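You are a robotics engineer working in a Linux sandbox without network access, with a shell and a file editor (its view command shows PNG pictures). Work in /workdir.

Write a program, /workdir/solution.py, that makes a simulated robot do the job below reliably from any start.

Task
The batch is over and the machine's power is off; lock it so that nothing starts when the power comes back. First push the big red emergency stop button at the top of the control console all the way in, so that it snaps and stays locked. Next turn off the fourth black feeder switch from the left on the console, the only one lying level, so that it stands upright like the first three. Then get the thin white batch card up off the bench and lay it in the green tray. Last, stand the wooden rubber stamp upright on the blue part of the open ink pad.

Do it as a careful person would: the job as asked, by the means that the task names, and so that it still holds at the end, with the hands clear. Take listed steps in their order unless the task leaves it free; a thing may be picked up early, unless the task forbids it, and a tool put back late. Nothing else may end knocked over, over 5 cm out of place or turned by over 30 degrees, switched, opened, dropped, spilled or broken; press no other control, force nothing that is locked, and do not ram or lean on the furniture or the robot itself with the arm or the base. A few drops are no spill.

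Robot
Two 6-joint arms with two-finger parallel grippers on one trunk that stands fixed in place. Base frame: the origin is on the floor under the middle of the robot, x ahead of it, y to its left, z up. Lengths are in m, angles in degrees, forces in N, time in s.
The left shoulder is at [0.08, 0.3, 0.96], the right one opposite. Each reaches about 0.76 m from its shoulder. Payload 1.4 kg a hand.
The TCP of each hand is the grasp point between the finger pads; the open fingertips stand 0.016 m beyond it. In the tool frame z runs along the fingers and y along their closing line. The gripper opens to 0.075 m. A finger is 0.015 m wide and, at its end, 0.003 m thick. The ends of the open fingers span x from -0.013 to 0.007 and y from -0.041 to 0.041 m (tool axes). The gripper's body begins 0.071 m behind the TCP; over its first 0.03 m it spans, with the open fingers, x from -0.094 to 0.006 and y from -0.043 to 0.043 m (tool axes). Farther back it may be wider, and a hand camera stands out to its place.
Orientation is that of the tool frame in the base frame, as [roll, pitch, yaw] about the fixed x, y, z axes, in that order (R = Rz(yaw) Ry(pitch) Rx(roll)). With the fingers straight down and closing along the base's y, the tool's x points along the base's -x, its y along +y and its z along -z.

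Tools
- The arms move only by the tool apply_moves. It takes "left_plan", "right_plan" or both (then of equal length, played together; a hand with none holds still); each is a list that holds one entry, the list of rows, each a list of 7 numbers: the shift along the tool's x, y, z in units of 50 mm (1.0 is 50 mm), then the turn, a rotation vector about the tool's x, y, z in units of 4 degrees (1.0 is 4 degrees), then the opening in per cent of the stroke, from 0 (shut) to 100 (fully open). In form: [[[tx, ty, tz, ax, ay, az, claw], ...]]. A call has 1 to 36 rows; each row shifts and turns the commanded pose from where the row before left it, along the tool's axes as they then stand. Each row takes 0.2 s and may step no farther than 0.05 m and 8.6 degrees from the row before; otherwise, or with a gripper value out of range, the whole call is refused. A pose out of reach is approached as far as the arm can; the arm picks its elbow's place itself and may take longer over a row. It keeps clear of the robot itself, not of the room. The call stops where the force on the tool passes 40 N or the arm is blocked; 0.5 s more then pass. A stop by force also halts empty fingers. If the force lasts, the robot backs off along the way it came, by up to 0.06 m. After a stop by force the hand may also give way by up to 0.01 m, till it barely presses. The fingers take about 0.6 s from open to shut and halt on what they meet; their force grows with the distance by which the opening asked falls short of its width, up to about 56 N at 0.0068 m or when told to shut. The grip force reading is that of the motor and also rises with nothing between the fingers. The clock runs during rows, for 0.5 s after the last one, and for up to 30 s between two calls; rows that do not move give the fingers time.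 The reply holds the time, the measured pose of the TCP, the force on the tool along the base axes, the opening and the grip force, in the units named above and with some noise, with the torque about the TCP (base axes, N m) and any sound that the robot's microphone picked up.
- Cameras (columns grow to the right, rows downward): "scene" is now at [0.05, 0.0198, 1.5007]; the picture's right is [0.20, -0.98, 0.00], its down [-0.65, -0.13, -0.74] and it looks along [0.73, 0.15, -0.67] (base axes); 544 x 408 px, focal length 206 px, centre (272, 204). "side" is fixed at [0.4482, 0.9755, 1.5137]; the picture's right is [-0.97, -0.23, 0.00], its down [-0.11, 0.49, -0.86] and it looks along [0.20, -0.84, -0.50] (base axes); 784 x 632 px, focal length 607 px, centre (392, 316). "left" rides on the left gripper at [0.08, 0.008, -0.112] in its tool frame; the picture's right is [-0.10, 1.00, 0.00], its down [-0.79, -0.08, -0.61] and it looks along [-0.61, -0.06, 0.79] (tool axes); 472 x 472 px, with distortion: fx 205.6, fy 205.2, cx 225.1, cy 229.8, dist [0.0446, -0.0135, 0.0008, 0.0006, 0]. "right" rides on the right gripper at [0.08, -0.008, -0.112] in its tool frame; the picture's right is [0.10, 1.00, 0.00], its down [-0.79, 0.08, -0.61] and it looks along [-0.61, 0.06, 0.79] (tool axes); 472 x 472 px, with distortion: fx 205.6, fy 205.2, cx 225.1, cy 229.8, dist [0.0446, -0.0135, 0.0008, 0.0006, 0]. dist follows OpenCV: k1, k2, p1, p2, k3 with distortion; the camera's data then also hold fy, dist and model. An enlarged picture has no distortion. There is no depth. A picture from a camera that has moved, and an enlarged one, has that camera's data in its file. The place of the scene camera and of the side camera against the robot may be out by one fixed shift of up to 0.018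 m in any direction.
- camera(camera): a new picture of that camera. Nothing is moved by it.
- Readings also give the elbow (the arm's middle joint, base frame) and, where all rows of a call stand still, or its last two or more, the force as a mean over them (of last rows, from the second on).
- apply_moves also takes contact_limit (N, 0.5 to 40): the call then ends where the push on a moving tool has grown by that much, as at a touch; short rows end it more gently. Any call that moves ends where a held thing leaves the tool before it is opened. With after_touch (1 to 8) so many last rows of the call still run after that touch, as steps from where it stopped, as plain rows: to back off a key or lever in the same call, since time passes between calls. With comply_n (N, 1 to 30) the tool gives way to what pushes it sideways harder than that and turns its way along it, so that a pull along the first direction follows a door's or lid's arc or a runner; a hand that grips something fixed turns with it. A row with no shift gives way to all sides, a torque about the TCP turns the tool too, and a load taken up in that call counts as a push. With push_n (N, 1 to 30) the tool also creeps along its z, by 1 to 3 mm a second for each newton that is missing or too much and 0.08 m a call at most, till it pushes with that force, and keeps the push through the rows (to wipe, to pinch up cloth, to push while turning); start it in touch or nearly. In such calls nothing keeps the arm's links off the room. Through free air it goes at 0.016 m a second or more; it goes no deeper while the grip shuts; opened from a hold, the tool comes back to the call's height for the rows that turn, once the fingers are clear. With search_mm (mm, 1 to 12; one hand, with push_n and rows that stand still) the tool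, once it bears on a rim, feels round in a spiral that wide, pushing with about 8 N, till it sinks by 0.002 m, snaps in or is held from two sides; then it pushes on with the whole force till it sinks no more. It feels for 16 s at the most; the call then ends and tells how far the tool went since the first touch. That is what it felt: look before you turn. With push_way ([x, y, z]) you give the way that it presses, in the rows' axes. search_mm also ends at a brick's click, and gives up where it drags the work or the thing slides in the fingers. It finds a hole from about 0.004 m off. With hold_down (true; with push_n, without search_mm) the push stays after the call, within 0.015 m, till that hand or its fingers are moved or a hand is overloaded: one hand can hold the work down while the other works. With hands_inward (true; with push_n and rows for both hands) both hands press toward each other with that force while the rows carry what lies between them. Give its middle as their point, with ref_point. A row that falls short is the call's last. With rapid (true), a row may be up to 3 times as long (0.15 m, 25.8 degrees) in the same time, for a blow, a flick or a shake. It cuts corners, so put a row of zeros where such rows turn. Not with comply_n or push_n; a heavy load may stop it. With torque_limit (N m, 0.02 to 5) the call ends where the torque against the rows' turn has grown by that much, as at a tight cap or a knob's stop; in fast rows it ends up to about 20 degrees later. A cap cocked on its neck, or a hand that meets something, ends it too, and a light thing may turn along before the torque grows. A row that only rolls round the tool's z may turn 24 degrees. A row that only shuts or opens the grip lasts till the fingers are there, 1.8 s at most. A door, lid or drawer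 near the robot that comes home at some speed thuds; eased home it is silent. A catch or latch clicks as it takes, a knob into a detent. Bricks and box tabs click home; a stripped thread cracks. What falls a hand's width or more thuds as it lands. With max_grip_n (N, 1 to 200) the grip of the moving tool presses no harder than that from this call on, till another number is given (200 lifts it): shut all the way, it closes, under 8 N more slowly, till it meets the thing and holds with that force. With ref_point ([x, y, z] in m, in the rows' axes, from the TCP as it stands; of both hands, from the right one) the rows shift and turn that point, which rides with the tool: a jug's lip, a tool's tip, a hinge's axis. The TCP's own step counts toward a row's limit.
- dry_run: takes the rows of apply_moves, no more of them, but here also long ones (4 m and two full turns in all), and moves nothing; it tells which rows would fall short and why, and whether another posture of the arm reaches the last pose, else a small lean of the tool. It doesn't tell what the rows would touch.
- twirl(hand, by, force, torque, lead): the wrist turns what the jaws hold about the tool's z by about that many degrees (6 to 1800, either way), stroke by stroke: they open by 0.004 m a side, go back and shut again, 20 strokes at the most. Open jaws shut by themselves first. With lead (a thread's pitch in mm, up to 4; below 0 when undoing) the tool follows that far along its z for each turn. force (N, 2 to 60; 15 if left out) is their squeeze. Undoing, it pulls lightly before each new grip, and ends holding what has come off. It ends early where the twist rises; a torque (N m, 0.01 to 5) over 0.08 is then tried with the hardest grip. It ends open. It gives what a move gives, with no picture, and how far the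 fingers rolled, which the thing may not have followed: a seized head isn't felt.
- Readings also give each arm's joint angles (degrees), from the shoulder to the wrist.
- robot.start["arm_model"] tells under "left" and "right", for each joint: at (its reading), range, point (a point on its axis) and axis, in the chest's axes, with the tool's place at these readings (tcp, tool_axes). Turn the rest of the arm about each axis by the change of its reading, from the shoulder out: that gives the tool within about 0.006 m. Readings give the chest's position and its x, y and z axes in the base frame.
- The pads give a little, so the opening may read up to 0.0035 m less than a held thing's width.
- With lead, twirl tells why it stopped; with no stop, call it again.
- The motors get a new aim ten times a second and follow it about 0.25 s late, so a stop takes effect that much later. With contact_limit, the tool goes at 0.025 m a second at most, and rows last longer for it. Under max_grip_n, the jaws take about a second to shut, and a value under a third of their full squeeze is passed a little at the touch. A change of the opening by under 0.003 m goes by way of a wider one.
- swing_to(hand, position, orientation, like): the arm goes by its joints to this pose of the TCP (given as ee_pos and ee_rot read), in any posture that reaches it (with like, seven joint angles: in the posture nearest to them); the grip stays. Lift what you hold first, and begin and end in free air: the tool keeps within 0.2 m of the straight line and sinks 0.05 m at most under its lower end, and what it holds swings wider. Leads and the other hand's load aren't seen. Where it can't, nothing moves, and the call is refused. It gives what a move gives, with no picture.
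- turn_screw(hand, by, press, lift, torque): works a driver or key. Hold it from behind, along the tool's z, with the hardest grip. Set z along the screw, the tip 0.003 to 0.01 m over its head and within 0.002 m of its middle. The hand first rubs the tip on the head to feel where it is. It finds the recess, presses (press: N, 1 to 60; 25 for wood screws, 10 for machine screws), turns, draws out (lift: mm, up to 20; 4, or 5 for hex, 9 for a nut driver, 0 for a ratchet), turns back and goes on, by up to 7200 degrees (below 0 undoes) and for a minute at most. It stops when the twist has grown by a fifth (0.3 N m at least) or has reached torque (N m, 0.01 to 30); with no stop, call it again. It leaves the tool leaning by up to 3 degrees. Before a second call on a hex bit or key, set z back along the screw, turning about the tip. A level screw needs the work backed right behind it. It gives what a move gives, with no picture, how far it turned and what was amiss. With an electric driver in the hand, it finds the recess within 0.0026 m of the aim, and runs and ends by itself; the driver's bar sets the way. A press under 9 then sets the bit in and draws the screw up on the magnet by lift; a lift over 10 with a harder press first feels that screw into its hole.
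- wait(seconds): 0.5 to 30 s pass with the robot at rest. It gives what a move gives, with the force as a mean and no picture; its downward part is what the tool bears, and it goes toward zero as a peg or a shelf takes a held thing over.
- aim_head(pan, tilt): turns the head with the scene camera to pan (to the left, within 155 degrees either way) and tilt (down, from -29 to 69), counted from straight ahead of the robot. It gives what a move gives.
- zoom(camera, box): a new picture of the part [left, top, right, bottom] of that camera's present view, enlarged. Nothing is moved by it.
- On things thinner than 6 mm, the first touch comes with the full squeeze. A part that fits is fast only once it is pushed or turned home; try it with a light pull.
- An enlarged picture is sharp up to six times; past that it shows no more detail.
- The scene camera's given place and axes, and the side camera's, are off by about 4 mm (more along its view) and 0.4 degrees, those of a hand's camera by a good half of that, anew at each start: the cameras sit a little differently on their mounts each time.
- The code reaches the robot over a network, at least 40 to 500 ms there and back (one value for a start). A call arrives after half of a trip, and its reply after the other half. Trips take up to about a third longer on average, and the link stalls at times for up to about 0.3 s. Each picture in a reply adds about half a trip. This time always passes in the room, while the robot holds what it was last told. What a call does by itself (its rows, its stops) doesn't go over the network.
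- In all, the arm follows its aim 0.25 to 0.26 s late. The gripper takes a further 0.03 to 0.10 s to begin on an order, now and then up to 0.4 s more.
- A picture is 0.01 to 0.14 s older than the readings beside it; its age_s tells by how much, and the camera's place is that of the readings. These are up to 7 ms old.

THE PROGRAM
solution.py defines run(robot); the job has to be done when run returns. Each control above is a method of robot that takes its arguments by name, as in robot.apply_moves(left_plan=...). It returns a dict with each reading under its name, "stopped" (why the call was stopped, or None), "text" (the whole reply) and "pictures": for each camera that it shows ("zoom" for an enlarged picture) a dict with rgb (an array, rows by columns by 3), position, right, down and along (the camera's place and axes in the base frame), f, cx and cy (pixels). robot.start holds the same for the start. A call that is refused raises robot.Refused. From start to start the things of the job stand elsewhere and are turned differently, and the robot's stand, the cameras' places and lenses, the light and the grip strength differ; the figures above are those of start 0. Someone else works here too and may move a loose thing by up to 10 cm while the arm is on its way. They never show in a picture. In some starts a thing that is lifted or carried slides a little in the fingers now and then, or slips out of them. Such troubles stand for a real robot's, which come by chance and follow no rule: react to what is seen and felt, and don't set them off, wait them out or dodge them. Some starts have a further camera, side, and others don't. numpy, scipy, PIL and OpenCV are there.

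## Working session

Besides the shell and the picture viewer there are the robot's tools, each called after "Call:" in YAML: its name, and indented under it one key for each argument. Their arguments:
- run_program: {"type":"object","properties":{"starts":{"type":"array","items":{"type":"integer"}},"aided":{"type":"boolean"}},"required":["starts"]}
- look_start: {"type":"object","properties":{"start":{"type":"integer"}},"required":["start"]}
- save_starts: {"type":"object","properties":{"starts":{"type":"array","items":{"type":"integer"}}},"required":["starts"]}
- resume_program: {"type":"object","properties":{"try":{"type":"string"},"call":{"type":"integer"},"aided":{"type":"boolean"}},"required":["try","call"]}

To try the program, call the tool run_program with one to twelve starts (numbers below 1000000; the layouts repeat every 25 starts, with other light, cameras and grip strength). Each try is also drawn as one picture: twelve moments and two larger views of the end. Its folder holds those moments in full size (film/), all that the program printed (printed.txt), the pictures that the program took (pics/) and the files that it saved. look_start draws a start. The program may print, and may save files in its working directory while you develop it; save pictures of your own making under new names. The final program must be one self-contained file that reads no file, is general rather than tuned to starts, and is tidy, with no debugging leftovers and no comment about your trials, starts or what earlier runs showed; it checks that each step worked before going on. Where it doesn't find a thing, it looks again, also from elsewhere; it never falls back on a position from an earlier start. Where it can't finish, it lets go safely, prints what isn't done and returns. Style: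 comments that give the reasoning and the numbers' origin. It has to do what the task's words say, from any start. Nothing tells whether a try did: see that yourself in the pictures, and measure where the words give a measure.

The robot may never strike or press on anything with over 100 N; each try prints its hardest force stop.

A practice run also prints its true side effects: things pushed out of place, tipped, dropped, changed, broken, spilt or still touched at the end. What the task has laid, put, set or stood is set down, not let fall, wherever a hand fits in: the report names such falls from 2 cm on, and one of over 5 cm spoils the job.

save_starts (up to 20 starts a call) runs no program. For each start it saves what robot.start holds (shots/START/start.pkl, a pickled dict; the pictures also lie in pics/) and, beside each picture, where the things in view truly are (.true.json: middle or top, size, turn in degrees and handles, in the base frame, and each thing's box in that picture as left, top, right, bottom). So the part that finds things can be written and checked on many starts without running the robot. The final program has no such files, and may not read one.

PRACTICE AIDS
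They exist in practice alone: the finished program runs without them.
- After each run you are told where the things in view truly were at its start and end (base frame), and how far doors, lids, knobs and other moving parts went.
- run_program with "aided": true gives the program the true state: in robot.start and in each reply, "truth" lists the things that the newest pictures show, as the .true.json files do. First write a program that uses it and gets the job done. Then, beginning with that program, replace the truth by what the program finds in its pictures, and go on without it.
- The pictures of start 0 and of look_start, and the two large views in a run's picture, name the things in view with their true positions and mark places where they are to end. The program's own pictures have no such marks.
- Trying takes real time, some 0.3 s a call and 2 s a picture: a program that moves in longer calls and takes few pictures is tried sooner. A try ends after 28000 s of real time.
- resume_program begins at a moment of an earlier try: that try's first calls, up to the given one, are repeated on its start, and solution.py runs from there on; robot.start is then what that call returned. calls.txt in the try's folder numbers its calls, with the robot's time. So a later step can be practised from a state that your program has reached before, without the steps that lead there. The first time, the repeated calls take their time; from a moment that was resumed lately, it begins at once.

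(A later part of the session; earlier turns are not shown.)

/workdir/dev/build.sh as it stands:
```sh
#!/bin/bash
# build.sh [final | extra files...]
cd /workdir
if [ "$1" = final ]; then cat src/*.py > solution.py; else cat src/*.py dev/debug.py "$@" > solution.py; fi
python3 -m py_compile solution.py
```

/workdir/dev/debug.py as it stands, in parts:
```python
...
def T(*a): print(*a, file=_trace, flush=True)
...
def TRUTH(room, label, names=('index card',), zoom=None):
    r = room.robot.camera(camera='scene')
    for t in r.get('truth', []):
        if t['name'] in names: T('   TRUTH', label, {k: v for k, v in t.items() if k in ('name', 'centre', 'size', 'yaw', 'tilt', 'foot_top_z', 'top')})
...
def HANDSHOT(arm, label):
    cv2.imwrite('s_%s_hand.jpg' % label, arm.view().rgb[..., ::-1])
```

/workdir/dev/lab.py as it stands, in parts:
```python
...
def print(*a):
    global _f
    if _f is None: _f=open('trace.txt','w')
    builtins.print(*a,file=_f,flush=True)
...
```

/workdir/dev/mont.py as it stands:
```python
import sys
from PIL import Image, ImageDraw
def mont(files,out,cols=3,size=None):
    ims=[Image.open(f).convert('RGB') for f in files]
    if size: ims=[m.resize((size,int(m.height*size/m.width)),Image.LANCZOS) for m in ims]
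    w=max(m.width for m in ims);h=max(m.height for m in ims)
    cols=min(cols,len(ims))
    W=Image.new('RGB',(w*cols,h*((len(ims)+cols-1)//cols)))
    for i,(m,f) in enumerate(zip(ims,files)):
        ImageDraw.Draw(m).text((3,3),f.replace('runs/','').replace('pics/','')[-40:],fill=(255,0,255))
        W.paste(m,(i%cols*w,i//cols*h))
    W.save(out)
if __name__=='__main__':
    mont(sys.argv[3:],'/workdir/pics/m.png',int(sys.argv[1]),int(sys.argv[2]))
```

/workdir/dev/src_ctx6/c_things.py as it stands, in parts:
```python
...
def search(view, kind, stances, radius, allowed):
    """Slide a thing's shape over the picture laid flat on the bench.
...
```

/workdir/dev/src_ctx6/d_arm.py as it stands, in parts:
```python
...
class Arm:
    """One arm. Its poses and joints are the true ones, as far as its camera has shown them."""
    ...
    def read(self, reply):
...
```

View /workdir/pics/m.png

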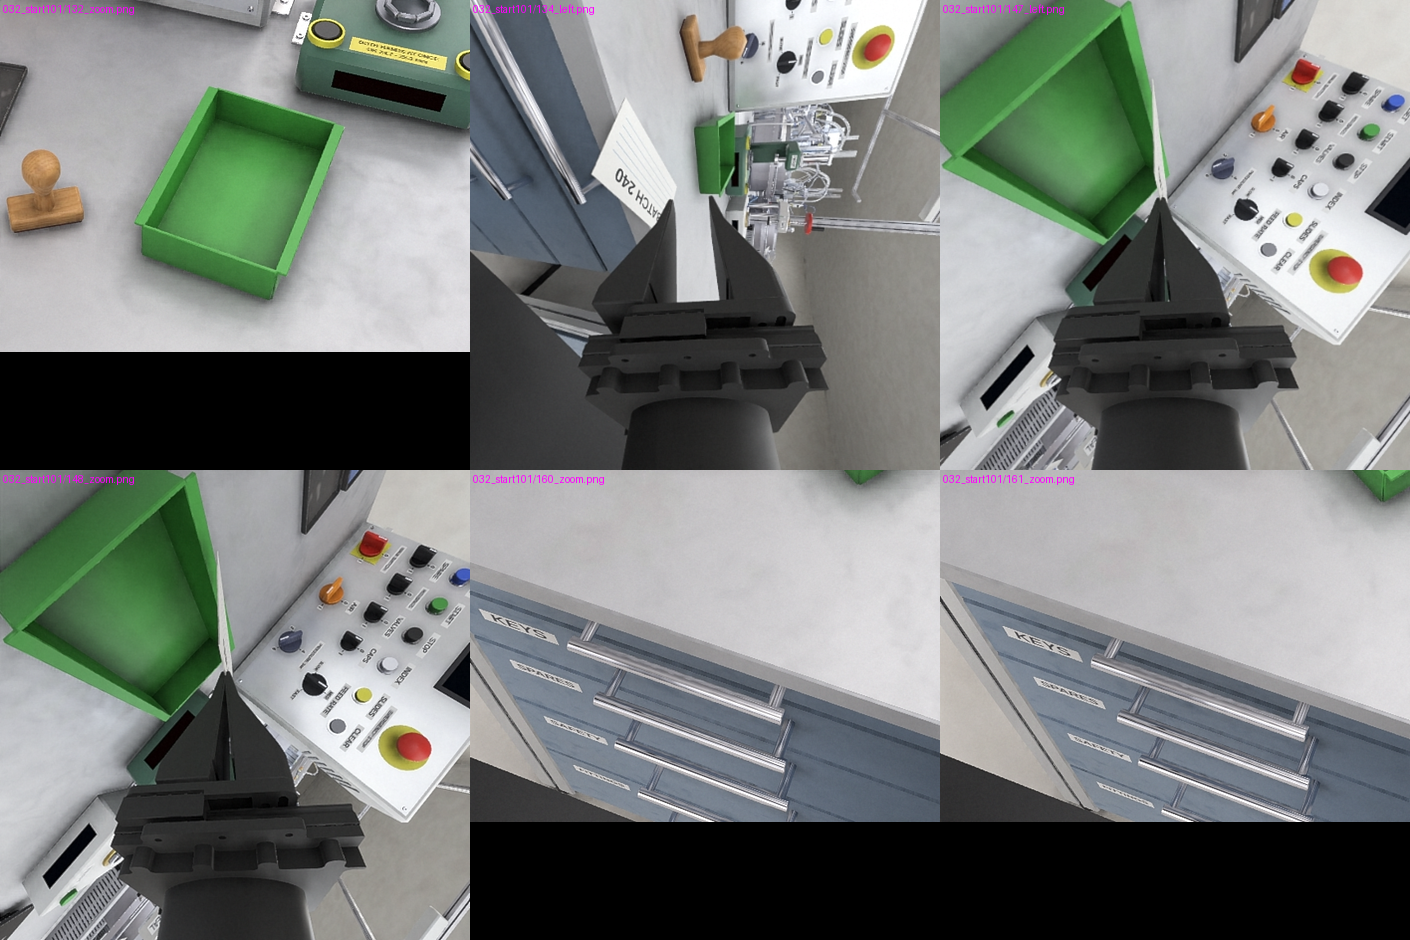

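```bash
cd /workdir && cp solution.py dev/final_ctx6a.py && p=runs/032_start101/pics; python3 dev/mont.py 2 470 $p/163_zoom.png $p/169_zoom.png; sed -n 136,162p runs/032_start101/calls.txt | tr '\n' '|'; cat > dev/x4.py <<'EOF'
# stop after the first lay
_oldlay = lay_card
def lay_card(room, *a):
    try: _oldlay(room, *a)
    except Trouble as t: T('!! lay', t)
    raise SystemExit
EOF
dev/build.sh dev/x4.py
```

```text
136 254.9 s zoom|137 256.8 s zoom|138 257.8 s zoom|139 258.4 s zoom|140 259.4 s zoom|141 260.0 s camera|142 260.5 s zoom|143 261.0 s camera|144 261.5 s zoom|145 263.3 s aim_head|146 263.6 s camera|147 265.2 s zoom|148 267.1 s zoom|149 269.1 s zoom|150 271.6 s aim_head|151 272.0 s camera|152 273.6 s zoom|153 275.6 s zoom|154 277.5 s zoom|155 279.7 s aim_head|156 280.1 s camera|157 281.8 s zoom|158 283.7 s zoom|159 285.6 s zoom|160 291.2 s apply_moves|161 291.5 s camera|162 292.6 s zoom|
```

View /workdir/pics/m.png

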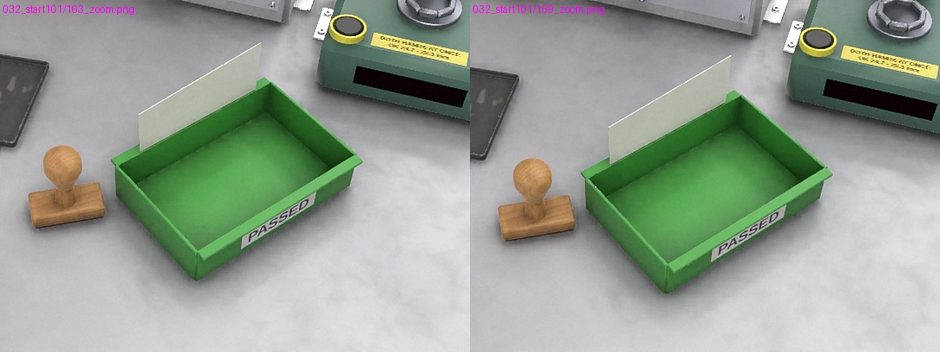

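```bash
cd /workdir && cat > dev/x4.py <<'EOF'
# stop after the first lay
class _End(Exception): pass
_oldlay = lay_card
def lay_card(room, *a):
    try: _oldlay(room, *a)
    except Trouble as t: T('!! lay', t)
    raise _End
_oldrun = run
def run(robot):
    try: _oldrun(robot)
    except _End: pass
_oldmove = Arm.move
def _move(self, goal, **o):
    r = _oldmove(self, goal, **o)
    if self.holds == 'card':
        HANDSHOT(self, 'lay%d' % self.reply['t'])
        for t in self.robot.camera(camera=self.name).get('truth', []):
            if t['name'] in ('index card', 'passed tray'): T('   TRUTH', {k: v for k, v in t.items() if k not in ('box',)})
    return r
Arm.move = _move
EOF
dev/build.sh dev/x4.py
```

```text
(no output)
```

Call:
run_program:
  starts: [101]
  aided: true

```text
start 101: the program ran to its end; ended at 279 s after 165 calls; force stops 1, the hardest at 40 N; side effects: none; picture: runs/033_start101/film.png
truly, at the start (base frame, m): emergency stop middle [0.738, 0.22, 1.175], slid to 0.0 (shut 0.0, open 0.008); end cap feeder switch middle [0.757, 0.317, 1.015], turned to 90.0 degrees (shut 0.0, open 90.0); index card middle [0.349, 0.188, 0.88], turned 121.0 degrees; passed tray middle [0.545, 0.098, 0.9], turned -5.0 degrees; rubber stamp middle [0.476, 0.25, 0.919], turned 121.0 degrees; ink pad top [0.569, 0.435, 0.894], turned -174.0 degrees; ink pad middle [0.573, 0.399, 0.888], turned -174.0 degrees; kitchen scale middle [0.65, -0.46, 0.889], turned -90.0 degrees
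truly, at the end (base frame, m): emergency stop middle [0.746, 0.22, 1.175], slid to 0.008 (shut 0.0, open 0.008); end cap feeder switch middle [0.757, 0.317, 1.015], turned to -0.0 degrees (shut 0.0, open 90.0); index card middle [0.299, 0.121, 0.88], turned 116.0 degrees; passed tray middle [0.545, 0.098, 0.9], turned -5.0 degrees; rubber stamp middle [0.476, 0.25, 0.919], turned 121.0 degrees; ink pad top [0.569, 0.435, 0.894], turned -174.0 degrees; left press button middle [0.712, 0.066, 0.945], slid to -0.0 (shut 0.0, open 0.004); tools drawer middle [0.531, 0.22, 0.766], slid to 0.0 (shut 0.0, open 0.4); right press button middle [0.712, -0.066, 0.945], slid to -0.0 (shut 0.0, open 0.004); press ram middle [0.77, 0.0, 1.045], slid to -0.0 (shut 0.0, open 0.06); feed rate knob middle [0.758, 0.22, 1.015], turned to 0.0 degrees (shut -120.0, open 120.0); clear button middle [0.762, 0.185, 1.085], slid to -0.0 (shut 0.0, open 0.004); pressure regulator middle [0.758, 0.26, 0.932], turned to 120.0 degrees (shut -120.0, open 120.0); keys drawer middle [0.531, 0.22, 0.651], slid to 0.0 (shut 0.0, open 0.4); slides button middle [0.762, 0.251, 1.085], slid to -0.0 (shut 0.0, open 0.004); ink pad middle [0.573, 0.399, 0.888], turned -174.0 degrees
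truly, parts that move: emergency stop slides from 0 (shut) to 8 (open) mm: 0 at the start, 0 to 8 on the way, 8 at the end; end cap feeder switch turns from 0 (shut) to 90 (open) degrees: 90 at the start, -0 to 90 on the way, -0 at the end; valve body feeder switch turns from 0 (shut) to 90 (open) degrees: 0 at the start, 0 to 0 on the way, 0 at the end; index button slides from 0 (shut) to 4 (open) mm: -0 at the start, -0 to -0 on the way, -0 at the end; stop button slides from 0 (shut) to 4 (open) mm: -0 at the start, -0 to -0 on the way, -0 at the end; slides button slides from 0 (shut) to 4 (open) mm: -0 at the start, -0 to -0 on the way, -0 at the end; main housing feeder switch turns from 0 (shut) to 90 (open) degrees: 0 at the start, 0 to 0 on the way, 0 at the end; start button slides from 0 (shut) to 4 (open) mm: -0 at the start, -0 to -0 on the way, -0 at the end
```

```bash
cd /workdir && grep -n -A40 "== pinch" runs/033_start101/trace.txt | grep -v -e search -e 'fit #' | sed 's/tq \[[^]]*\]//; s/  */ /g' | cut -c1-260 | tail -42; grep -e '== plan' -e '== sli' runs/033_start101/trace.txt
```

```text
232: == pinch left angle -120 pitch 18 roll 90 bite 0.022 turn 0 inset 0.014 rating 2.05
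233- 242.2 l sweep<travel<take 32 p [0.2196 0.1282 0.9507] lag [ 1. 0. -0.] F [-3. -4. -0.] w 0.024 0.1 
238- surprise 0.5 [-2.6 1.7 1.9] [-1.5 1. 0.2]
239- learn agree 0.88 n 130 tool moved [ 0.4 -1.3 -1.2] [ 1.4 -0.4 -0.3] left [-1.7 1.5 1. ] [-0.2 0.5 -0.1] err [-0.7 1.3 -0.3 3.3 -1.5 3.2] [14. 5. -7. -1. 2. 2.]
240- sight card (array([0.29 , 0.1245, 0.8785]), 119, '') False
241- 245.7 l line<pinch_card<pc 5 p [0.219 0.1299 0.8928] lag [ 2. -0. 0.] F [-2. -2. -1.] w 0.024 0.0 
242- 248.3 l line<move<_move 9 p [0.2539 0.1271 0.8906] lag [ 2. 1. -4.] F [-2. -2. 1.] w 0.024 0.2 
243- 250.6 l line<pinch_card<pc 7 p [0.2581 0.1279 0.9098] lag [ 2. -2. 1.] F [-1. -1. -3.] w 0.024 0.1 
244- 252.6 l grip<pinch_card<pc 3 p [0.2576 0.1286 0.9097] lag [ 2. -3. 1.] F [-0. -0. -2.] w 0.0 11.3 {'max_grip_n': 40} 
245- 254.7 l line<move<_move 5 p [0.2575 0.1287 0.9295] lag [ 2. -2. 1.] F [ 2. 3. -2.] w 0.0 11.1 
246- TRUTH {'name': 'index card', 'centre': [0.299, 0.121, 0.88], 'size': [0.127, 0.076, 0.001], 'yaw': 116.0, 'tilt': 0, 'foot_top_z': [0.88, 0.881]}
247- TRUTH {'name': 'passed tray', 'centre': [0.545, 0.098, 0.9], 'size': [0.173, 0.126, 0.04], 'yaw': -5.0, 'tilt': 0, 'foot_top_z': [0.88, 0.92]}
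248- == lay 0.00 card [ 9. 10. 30.] tilt 45 goal [0.5278 0.0914 0.9305]
249- 265.4 l sweep<travel<carry 40 p [0.5159 0.0949 0.9815] lag [ 3. -0. -5.] F [-6. 7. -2.] w 0.0 11.4 
253- surprise 0.3 [-13.1 4.4 -9.5] [-0.5 -0.4 0.7]
254- learn agree 0.81 n 25 tool moved [-0. -1.6 10.9] [-0.8 -1.2 -0.3] left [-10.8 0.9 1.7] [-1.4 -1.5 0.4] err [-0.5 0.1 -0.6 3.2 -1.3 3. ] [15. 5. -8. -1. 2. 2.]
255- sight tray (array([0.5329, 0.1003, 0.8785]), -4, '') False
256- == card err (tool) [239.3 -84.5 -95. ] world [-254.6 12.6 -92.1] yaw -53
257- 268.8 l line<move<_move 2 p [0.5039 0.0947 0.9808] lag [-1. -2. 5.] F [ 6. -6. 3.] w 0.0 11.6 
258- TRUTH {'name': 'index card', 'centre': [0.299, 0.121, 0.88], 'size': [0.127, 0.076, 0.001], 'yaw': 116.0, 'tilt': 0, 'foot_top_z': [0.88, 0.881]}
259- TRUTH {'name': 'passed tray', 'centre': [0.545, 0.098, 0.9], 'size': [0.173, 0.126, 0.04], 'yaw': -5.0, 'tilt': 0, 'foot_top_z': [0.88, 0.92]}
260- 273.4 l line<move<_move 14 p [0.517 0.0911 0.9302] lag [ 3. 2. -6.] F [-3. 3. -0.] w 0.0 11.3 
261- TRUTH {'name': 'index card', 'centre': [0.299, 0.121, 0.88], 'size': [0.127, 0.076, 0.001], 'yaw': 116.0, 'tilt': 0, 'foot_top_z': [0.88, 0.881]}
262- TRUTH {'name': 'passed tray', 'centre': [0.545, 0.098, 0.9], 'size': [0.173, 0.126, 0.04], 'yaw': -5.0, 'tilt': 0, 'foot_top_z': [0.88, 0.92]}
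263- 276.1 l grip<release<lay_card 3 p [0.5176 0.092 0.9282] lag [ 2. 1. -4.] F [-2. 1. 0.] w 0.0121 0.0 
264- 278.7 l line<release<lay_card 9 p [0.4971 0.0735 0.9517] lag [ 1. -2. -2.] F [-4. 6. -0.] w 0.0121 0.1 
265-!! Trouble the left arm cannot reach along that line
266-!! lay the left arm cannot reach along that line
   == plan 1.43 slide_toward
   == slide left from [-0.4193 -0.0324] to [-0.474 -0.08 ]
   == slid to [-0.4716 -0.0752]
   == plan 1.75 slide_toward
   == slide left from [-0.4708 -0.0738] to [-0.474 -0.1  ]
   == slid to [-0.4734 -0.0978]
   == plan 2.04 lay_card
```

```bash
cd /workdir && cat > dev/probe.py <<'EOF'
import numpy as np
from scipy.spatial.transform import Rotation
np.set_printoptions(precision=3, suppress=True)
def run(robot):
    s = robot.start
    for cam in ('left','scene'):
        r = robot.camera(camera=cam)
        c = [t for t in r['truth'] if t['name'] in ('index card','passed tray')]
        if len(c) == 2: break
    r = robot.wait(seconds=0.5)
    R = Rotation.from_euler('xyz', r['left_ee_rot'], degrees=True).as_matrix(); p = np.array(r['left_ee_pos'])
    print('tcp', p, 'z', R[:,2], 'x', R[:,0], 'w', r['left_width'], r['left_finger_force'], r['left_joint angles'])
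    for t in c: print({k: t[k] for k in ('name','centre','yaw','tilt','foot_top_z')}, 'in tool', (np.array(t['centre']) - p) @ R)
EOF
cp dev/probe.py solution.py; grep -h "grip<pinch_card" runs/031_*/trace.txt runs/027_*/trace.txt | sed 's/.*\] w /w /' | tr '\n' ';' | sed "s/{'max_grip_n': 40}//g"
```

```text
w 0.0 31.6  ;w 0.0 54.0  ;w 0.0007 2.0  ;w 0.0 26.4  ;w 0.0 14.6  ;w 0.0 50.9  ;w 0.0 53.6  ;w 0.0 42.8  ;w 0.0 35.7  ;w 0.0 51.6  ;w 0.0 30.3  ;w 0.0 48.1  ;w 0.0 42.5  ;w 0.0 45.9  ;w 0.0 51.4  ;w 0.0 38.7  ;w 0.0 50.6  ;w 0.0007 0.9  ;w 0.0 50.0  ;w 0.0 44.8  ;w 0.0 50.5  ;w 0.0 49.3  ;w 0.0003 21.0  ;w 0.0 51.1  ;w 0.0 49.2  ;w 0.0 44.6  ;
```

Call:
resume_program:
  try: "032_start101"
  call: 120
  aided: true

```text
start 101: the program ran to its end; ended at 215 s after 2 calls; force stops 0; side effects: card is still touched; picture: runs/034_start101/film.png
truly, at the start (base frame, m): emergency stop middle [0.738, 0.22, 1.175], slid to 0.0 (shut 0.0, open 0.008); end cap feeder switch middle [0.757, 0.317, 1.015], turned to 90.0 degrees (shut 0.0, open 90.0); index card middle [0.349, 0.188, 0.88], turned 121.0 degrees; passed tray middle [0.545, 0.098, 0.9], turned -5.0 degrees; rubber stamp middle [0.476, 0.25, 0.919], turned 121.0 degrees; ink pad top [0.569, 0.435, 0.894], turned -174.0 degrees; ink pad middle [0.573, 0.399, 0.888], turned -174.0 degrees; kitchen scale middle [0.65, -0.46, 0.889], turned -90.0 degrees
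truly, at the end (base frame, m): emergency stop middle [0.746, 0.22, 1.175], slid to 0.008 (shut 0.0, open 0.008); end cap feeder switch middle [0.757, 0.317, 1.015], turned to -0.0 degrees (shut 0.0, open 90.0); index card middle [0.318, 0.142, 0.898], turned 116.0 degrees; passed tray middle [0.545, 0.098, 0.9], turned -5.0 degrees; rubber stamp middle [0.476, 0.25, 0.919], turned 121.0 degrees; ink pad top [0.569, 0.435, 0.894], turned -174.0 degrees; tools drawer middle [0.531, 0.22, 0.766], slid to 0.0 (shut 0.0, open 0.4); keys drawer middle [0.531, 0.22, 0.651], slid to 0.0 (shut 0.0, open 0.4); ink pad middle [0.573, 0.399, 0.888], turned -174.0 degrees
truly, parts that move: emergency stop slides from 0 (shut) to 8 (open) mm: 0 at the start, 0 to 8 on the way, 8 at the end; end cap feeder switch turns from 0 (shut) to 90 (open) degrees: 90 at the start, -0 to 90 on the way, -0 at the end; valve body feeder switch turns from 0 (shut) to 90 (open) degrees: 0 at the start, 0 to 0 on the way, 0 at the end; index button slides from 0 (shut) to 4 (open) mm: -0 at the start, -0 to -0 on the way, -0 at the end; stop button slides from 0 (shut) to 4 (open) mm: -0 at the start, -0 to -0 on the way, -0 at the end; slides button slides from 0 (shut) to 4 (open) mm: -0 at the start, -0 to -0 on the way, -0 at the end; main housing feeder switch turns from 0 (shut) to 90 (open) degrees: 0 at the start, 0 to 0 on the way, 0 at the end; feed rate knob turns from -120 (shut) to 120 (open) degrees: 0 at the start, 0 to 0 on the way, 0 at the end
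tcp [0.247 0.136 0.926] z [ 0.959 -0.025 -0.282] x [ 0.021  1.    -0.016] w 0.0 10.7 [82.6, -4.8, 0.0, 155.2, 1.9, 161.4, -28.0]
{'name': 'index card', 'centre': [0.318, 0.142, 0.898], 'yaw': 116.0, 'tilt': 16, 'foot_top_z': [0.88, 0.917]} in tool [ 0.008 -0.007  0.076]
{'name': 'passed tray', 'centre': [0.545, 0.098, 0.9], 'yaw': -5.0, 'tilt': 0, 'foot_top_z': [0.88, 0.92]} in tool [-0.032  0.059  0.294]
```

Call:
resume_program:
  try: "032_start101"
  call: 126
  aided: true

```text
start 101: the program ran to its end; ended at 229 s after 2 calls; force stops 0; side effects: card is still touched; picture: runs/035_start101/film.png
truly, at the start (base frame, m): emergency stop middle [0.738, 0.22, 1.175], slid to 0.0 (shut 0.0, open 0.008); end cap feeder switch middle [0.757, 0.317, 1.015], turned to 90.0 degrees (shut 0.0, open 90.0); index card middle [0.349, 0.188, 0.88], turned 121.0 degrees; passed tray middle [0.545, 0.098, 0.9], turned -5.0 degrees; rubber stamp middle [0.476, 0.25, 0.919], turned 121.0 degrees; ink pad top [0.569, 0.435, 0.894], turned -174.0 degrees; ink pad middle [0.573, 0.399, 0.888], turned -174.0 degrees; kitchen scale middle [0.65, -0.46, 0.889], turned -90.0 degrees
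truly, at the end (base frame, m): emergency stop middle [0.746, 0.22, 1.175], slid to 0.008 (shut 0.0, open 0.008); end cap feeder switch middle [0.757, 0.317, 1.015], turned to -0.0 degrees (shut 0.0, open 90.0); index card middle [0.541, 0.128, 0.947], turned 169.0 degrees; passed tray middle [0.545, 0.098, 0.9], turned -5.0 degrees; rubber stamp middle [0.476, 0.25, 0.919], turned 121.0 degrees; ink pad top [0.569, 0.435, 0.894], turned -174.0 degrees; left press button middle [0.712, 0.066, 0.945], slid to -0.0 (shut 0.0, open 0.004); tools drawer middle [0.531, 0.22, 0.766], slid to 0.0 (shut 0.0, open 0.4); right press button middle [0.712, -0.066, 0.945], slid to -0.0 (shut 0.0, open 0.004); feed rate knob middle [0.758, 0.22, 1.015], turned to 0.0 degrees (shut -120.0, open 120.0); press ram middle [0.77, 0.0, 1.045], slid to -0.0 (shut 0.0, open 0.06); clear button middle [0.762, 0.185, 1.085], slid to -0.0 (shut 0.0, open 0.004); pressure regulator middle [0.758, 0.26, 0.932], turned to 120.0 degrees (shut -120.0, open 120.0); slides button middle [0.762, 0.251, 1.085], slid to -0.0 (shut 0.0, open 0.004); ink pad middle [0.573, 0.399, 0.888], turned -174.0 degrees; keys drawer middle [0.531, 0.22, 0.651], slid to 0.0 (shut 0.0, open 0.4)
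truly, parts that move: emergency stop slides from 0 (shut) to 8 (open) mm: 0 at the start, 0 to 8 on the way, 8 at the end; end cap feeder switch turns from 0 (shut) to 90 (open) degrees: 90 at the start, -0 to 90 on the way, -0 at the end; tools drawer slides from 0 (shut) to 400 (open) mm: 0 at the start, 0 to 0 on the way, 0 at the end; keys drawer slides from 0 (shut) to 400 (open) mm: 0 at the start, 0 to 0 on the way, 0 at the end; left press button slides from 0 (shut) to 4 (open) mm: -0 at the start, -0 to -0 on the way, -0 at the end; right press button slides from 0 (shut) to 4 (open) mm: -0 at the start, -0 to -0 on the way, -0 at the end; press ram slides from 0 (shut) to 60 (open) mm: -0 at the start, -0 to -0 on the way, -0 at the end; clear button slides from 0 (shut) to 4 (open) mm: -0 at the start, -0 to -0 on the way, -0 at the end
tcp [0.497 0.085 0.992] z [ 0.629  0.508 -0.588] x [-0.767  0.531 -0.362] w 0.0 11.6 [41.4, 50.9, 0.0, 41.2, 74.9, 142.9, 10.4]
{'name': 'index card', 'centre': [0.541, 0.128, 0.947], 'yaw': 169.0, 'tilt': 44, 'foot_top_z': [0.92, 0.973]} in tool [0.006 0.003 0.076]
{'name': 'passed tray', 'centre': [0.545, 0.098, 0.9], 'yaw': -5.0, 'tilt': 0, 'foot_top_z': [0.88, 0.92]} in tool [ 0.004 -0.051  0.091]
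```

```bash
cd /workdir && dev/build.sh final && for f in runs/02[0-2]_*/trace.txt runs/027_*/trace.txt runs/031_*/trace.txt; do python3 - $f <<'EOF'
import sys,re
L=open(sys.argv[1]).read().split('\n')
def ff(l): m=re.search(r'\] w ([\d.]+) ([\d.]+)',l); return float(m[2]) if m else None
empty=[ff(l) for l in L if ('press<' in l or '<draw' in l) and ff(l) is not None]
out=[]
for i,l in enumerate(L):
    if '== pinch' in l: pin=re.search(r'pitch (\d+).*bite ([\d.]+)',l).groups()
    if 'grip<pinch_card' in l: out.append((pin, ff(l), [ff(x) for x in L[i+1:i+4] if ff(x) is not None][:1]))
import statistics as st
print(sys.argv[1][10:17], 'empty %.0f'%st.median(empty), ' '.join('p%s b%s %s%s'%(p[0],p[1][3:],a,b) for p,a,b in out), end=' | ')
EOF
done; echo; grep -h "card err" runs/0[12]*/trace.txt | sed 's/  */ /g; s/== card err//' | tail -24 | tr '\n' ';'
```

```text
tart0/t empty 0 p18 b22 43.1[43.1] | tart4/t empty 11 p18 b22 41.0[40.2] | tart26/ empty 45 p18 b19 14.0[14.1] | tart28/ empty 34 p18 b22 27.6[27.1] | tart30/ empty 0 p18 b21 24.3[24.8] | tart31/ empty 0 p18 b17 2.7[2.9] | tart32/ empty 0 p18 b17 40.9[41.3] p18 b22 3.0[0.1] | tart33/ empty 0 p18 b22 39.4[39.4] | tart34/ empty 0 p18 b18 29.9[30.2] | tart35/ empty 10 p18 b22 28.5[28.6] | tart36/ empty 11 p18 b22 51.4[51.9] | tart37/ empty 0 p6 b19 20.8[20.9] | tart38/ empty 0 p18 b22 15.4[15.3] | tart39/ empty 11 p18 b21 46.2[47.5] | tart40/ empty 42 p18 b22 43.2[42.6] p18 b22 43.3[42.9] | tart41/ empty 0 p12 b21 5.1[5.8] | tart42/ empty 0 p18 b22 5.6[6.2] | tart43/ empty 0 p18 b21 24.0[24.1] | tart44/ empty 0 p12 b22 38.4[37.9] | tart45/ empty 0 p18 b22 52.1[52.1] | tart46/ empty 0 p18 b22 52.8[52.8] | tart47/ empty 0 p18 b2 14.7[14.7] | tart48/ empty 11 p6 b17 51.4[51.2] | tart49/ empty 0 p18 b22 38.7[38.9]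 | tart54/ empty 0 p18 b22 50.6[51.4] | tart56/ empty 17 p18 b18 0.9[1.0] | tart57/ empty 38  | tart58/ empty 0 p18 b22 50.0[49.7] | tart59/ empty 0 p18 b16 44.8[45.0] | tart60/ empty 12 p12 b22 50.5[50.4] | tart62/ empty 0 p12 b22 49.3[49.2] | tart63/ empty 0 p18 b22 21.0[21.3] | tart64/ empty 9 p18 b22 51.1[52.2] | tart75/ empty 32 p18 b22 49.2[49.7] p12 b17 44.6[43.9] | tart65/ empty 42 p18 b22 31.6[31.6] p12 b22 54.0[53.8] | tart66/ empty 0 p12 b22 2.0[1.9] | tart67/ empty 0 p18 b22 26.4[26.7] | tart68/ empty 0 p18 b22 14.6[14.0] | tart69/ empty 0 p12 b22 50.9[50.0] | tart70/ empty 33 p18 b22 53.6[53.4] | tart71/ empty 5 p18 b22 42.8[42.7] | tart73/ empty 11 p18 b22 35.7[35.3] p18 b22 51.6[51.8] | tart76/ empty 0 p18 b22 30.3[30.6] | tart81/ empty 32 p18 b19 48.1[48.4] | tart82/ empty 0 p18 b22 42.5[42.6] | tart89/ empty 41 p18 b22 45.9[45.6] | 
  (tool) [-1.4 -1.4 8.3] world [ 7.6 -0.9 -3.8] yaw 2;  (tool) [4. 3. 8.5] world [ 5.6 -1.6 -7.9] yaw 2;  (tool) [6.6 0.7 7.9] world [ 1.4 -6.7 -7.7] yaw 0;
```

```bash
cd /workdir && cp dev/probe.py solution.py; cat dev/mc.py | head -60
```

```text
# planner Monte Carlo: mc.py SEEDS [layouts]
exec(open('/workdir/dev/env.py').read())
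import time
from multiprocessing import Pool
class Done(Exception): pass
def one(a):
    s,seed=a;rng=np.random.default_rng(1000*seed+s);room=fake_room(s);log=[];t0=time.time()
    for arm in room.arms:
        arm.errors[:6]=rng.normal(size=6)*[0.7,1.3,1.6,2.3,1.8,1.8];arm.errors[6:9]=rng.normal(size=3)*0.003
    if seed%2:
        for _ in range(200):
            c=room.things['card'].shifted(rz(rng.uniform(0,360))[:,0]*rng.uniform(0.05,0.1))
            if room.on_bench(c(CARD_CORNERS)).all() and room.inset(c.p)>0.06 and distances(c(CARD_POINTS)+0.002*UP,room.loose_boxes()).min()>0.01 and distances(c(CARD_POINTS)+0.045*UP,[(room.console,r) for r in FIXTURES]).min()>0.03: room.things['card']=c;break
    g=globals()
    def take(self,arm,goal,opening):
        arm.opening=opening;q=arm.solve(goal)
        try: self.route(arm,q,0.015)
        except Trouble: log.append('noroute');arm.tried.append(q);raise
    Room.take=take
    def slide(room,arm,axes,place):
        card=room.things['card'];room.take(arm,fingertips_at(card.p+0.02*room.console.R[:,0]+0.07*UP,axes),0)
        d=room.console.local(place-card.p+room.console.p);log.append('S%s%+d,%+d'%(arm.name[0],d[0]*100,d[1]*100))
        place=place+room.console.R@[rng.uniform(-0.003,0.003),rng.normal()*0.005,0]
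        if room.inset(place)<CARD_INSET+0.02: place=place+room.console.R[:,0]*(CARD_INSET+rng.uniform(-0.003,0.003)-room.inset(place))
        room.things['card']=Pose(place,card.R@rz(rng.normal()*1.5))
    def pinch(room,arm,P,i):
        pose=pinch_pose(P.card,P.angle[i],P.pitch[i],P.roll[i],P.bite[i]);room.take(arm,(pose*Pose([0,0,-0.035])).shifted(0.06*UP),PINCH_OPENING)
    def turn(room,arm,P,i):
        pinch(room,arm,P,i);log.append('T%s%d/p%d'%(arm.name[0],P.turn,P.pitch[i]));room.things['card']=room.things['card']*Pose(R=rz(P.turn))
    def lay(room,arm,P,i):
        pinch(room,arm,P,i);r=lay_way(room,arm,pinch_pose(Pose(),P.angle[i],0,P.roll[i],P.bite[i]).inverse())[0]
        log.append('L%s/p%d b%d %.1f %.1f'%(arm.name[0],P.pitch[i],P.bite[i]*1000,P.rating[arm][i],r))
        if r==-np.inf: raise Trouble('nolay')
        raise Done
    g.update(slide_card=slide,turn_card=turn,lay_card=lay,tray_view=lambda room:(None,None))
    for k in range(9):
        try: move_card(room)
        except Done: return s,seed,True,log,time.time()-t0
        except Trouble as e: log.append('!'+str(e)[:22])
    return s,seed,False,log,time.time()-t0
if __name__=='__main__':
    L=[int(x) for x in sys.argv[2:]] or range(25)
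    a,b=(int(x) for x in sys.argv[1].split(':'))
    with Pool(2) as P:
        for r in P.imap(one,[(s,k) for k in range(a,b) for s in L]): print(r[0],r[1],'ok' if r[2] else 'FAIL',' '.join(r[3]),'%.0fs'%r[4],flush=True)
```

Call:
resume_program:
  try: "032_start101"
  call: 118
  aided: true

```text
start 101: the program ran to its end; ended at 207 s after 2 calls; force stops 0; side effects: none; picture: runs/036_start101/film.png
truly, at the start (base frame, m): emergency stop middle [0.738, 0.22, 1.175], slid to 0.0 (shut 0.0, open 0.008); end cap feeder switch middle [0.757, 0.317, 1.015], turned to 90.0 degrees (shut 0.0, open 90.0); index card middle [0.349, 0.188, 0.88], turned 121.0 degrees; passed tray middle [0.545, 0.098, 0.9], turned -5.0 degrees; rubber stamp middle [0.476, 0.25, 0.919], turned 121.0 degrees; ink pad top [0.569, 0.435, 0.894], turned -174.0 degrees; ink pad middle [0.573, 0.399, 0.888], turned -174.0 degrees; kitchen scale middle [0.65, -0.46, 0.889], turned -90.0 degrees
truly, at the end (base frame, m): emergency stop middle [0.746, 0.22, 1.175], slid to 0.008 (shut 0.0, open 0.008); end cap feeder switch middle [0.757, 0.317, 1.015], turned to -0.0 degrees (shut 0.0, open 90.0); index card middle [0.311, 0.143, 0.88], turned 116.0 degrees; passed tray middle [0.545, 0.098, 0.9], turned -5.0 degrees; rubber stamp middle [0.476, 0.25, 0.919], turned 121.0 degrees; ink pad top [0.569, 0.435, 0.894], turned -174.0 degrees; tools drawer middle [0.531, 0.22, 0.766], slid to 0.0 (shut 0.0, open 0.4); keys drawer middle [0.531, 0.22, 0.651], slid to 0.0 (shut 0.0, open 0.4); ink pad middle [0.573, 0.399, 0.888], turned -174.0 degrees
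truly, parts that move: emergency stop slides from 0 (shut) to 8 (open) mm: 0 at the start, 0 to 8 on the way, 8 at the end; end cap feeder switch turns from 0 (shut) to 90 (open) degrees: 90 at the start, -0 to 90 on the way, -0 at the end; valve body feeder switch turns from 0 (shut) to 90 (open) degrees: 0 at the start, 0 to 0 on the way, 0 at the end; index button slides from 0 (shut) to 4 (open) mm: -0 at the start, -0 to -0 on the way, -0 at the end; stop button slides from 0 (shut) to 4 (open) mm: -0 at the start, -0 to -0 on the way, -0 at the end; slides button slides from 0 (shut) to 4 (open) mm: -0 at the start, -0 to -0 on the way, -0 at the end; main housing feeder switch turns from 0 (shut) to 90 (open) degrees: 0 at the start, 0 to 0 on the way, 0 at the end; feed rate knob turns from -120 (shut) to 120 (open) degrees: 0 at the start, 0 to 0 on the way, 0 at the end
tcp [0.242 0.138 0.904] z [ 0.962 -0.028 -0.27 ] x [ 0.019  0.999 -0.037] w 0.0241 0.1 [84.1, 1.3, 0.0, 157.4, -4.0, 162.6, -24.2]
{'name': 'index card', 'centre': [0.311, 0.143, 0.88], 'yaw': 116.0, 'tilt': 0, 'foot_top_z': [0.88, 0.881]} in tool [ 0.008 -0.004  0.073]
{'name': 'passed tray', 'centre': [0.545, 0.098, 0.9], 'yaw': -5.0, 'tilt': 0, 'foot_top_z': [0.88, 0.92]} in tool [-0.034  0.077  0.294]
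```

```bash
cd /workdir && dev/build.sh final; ls runs/036_start101/pics
```

```text
143_left.json
143_left.png
```

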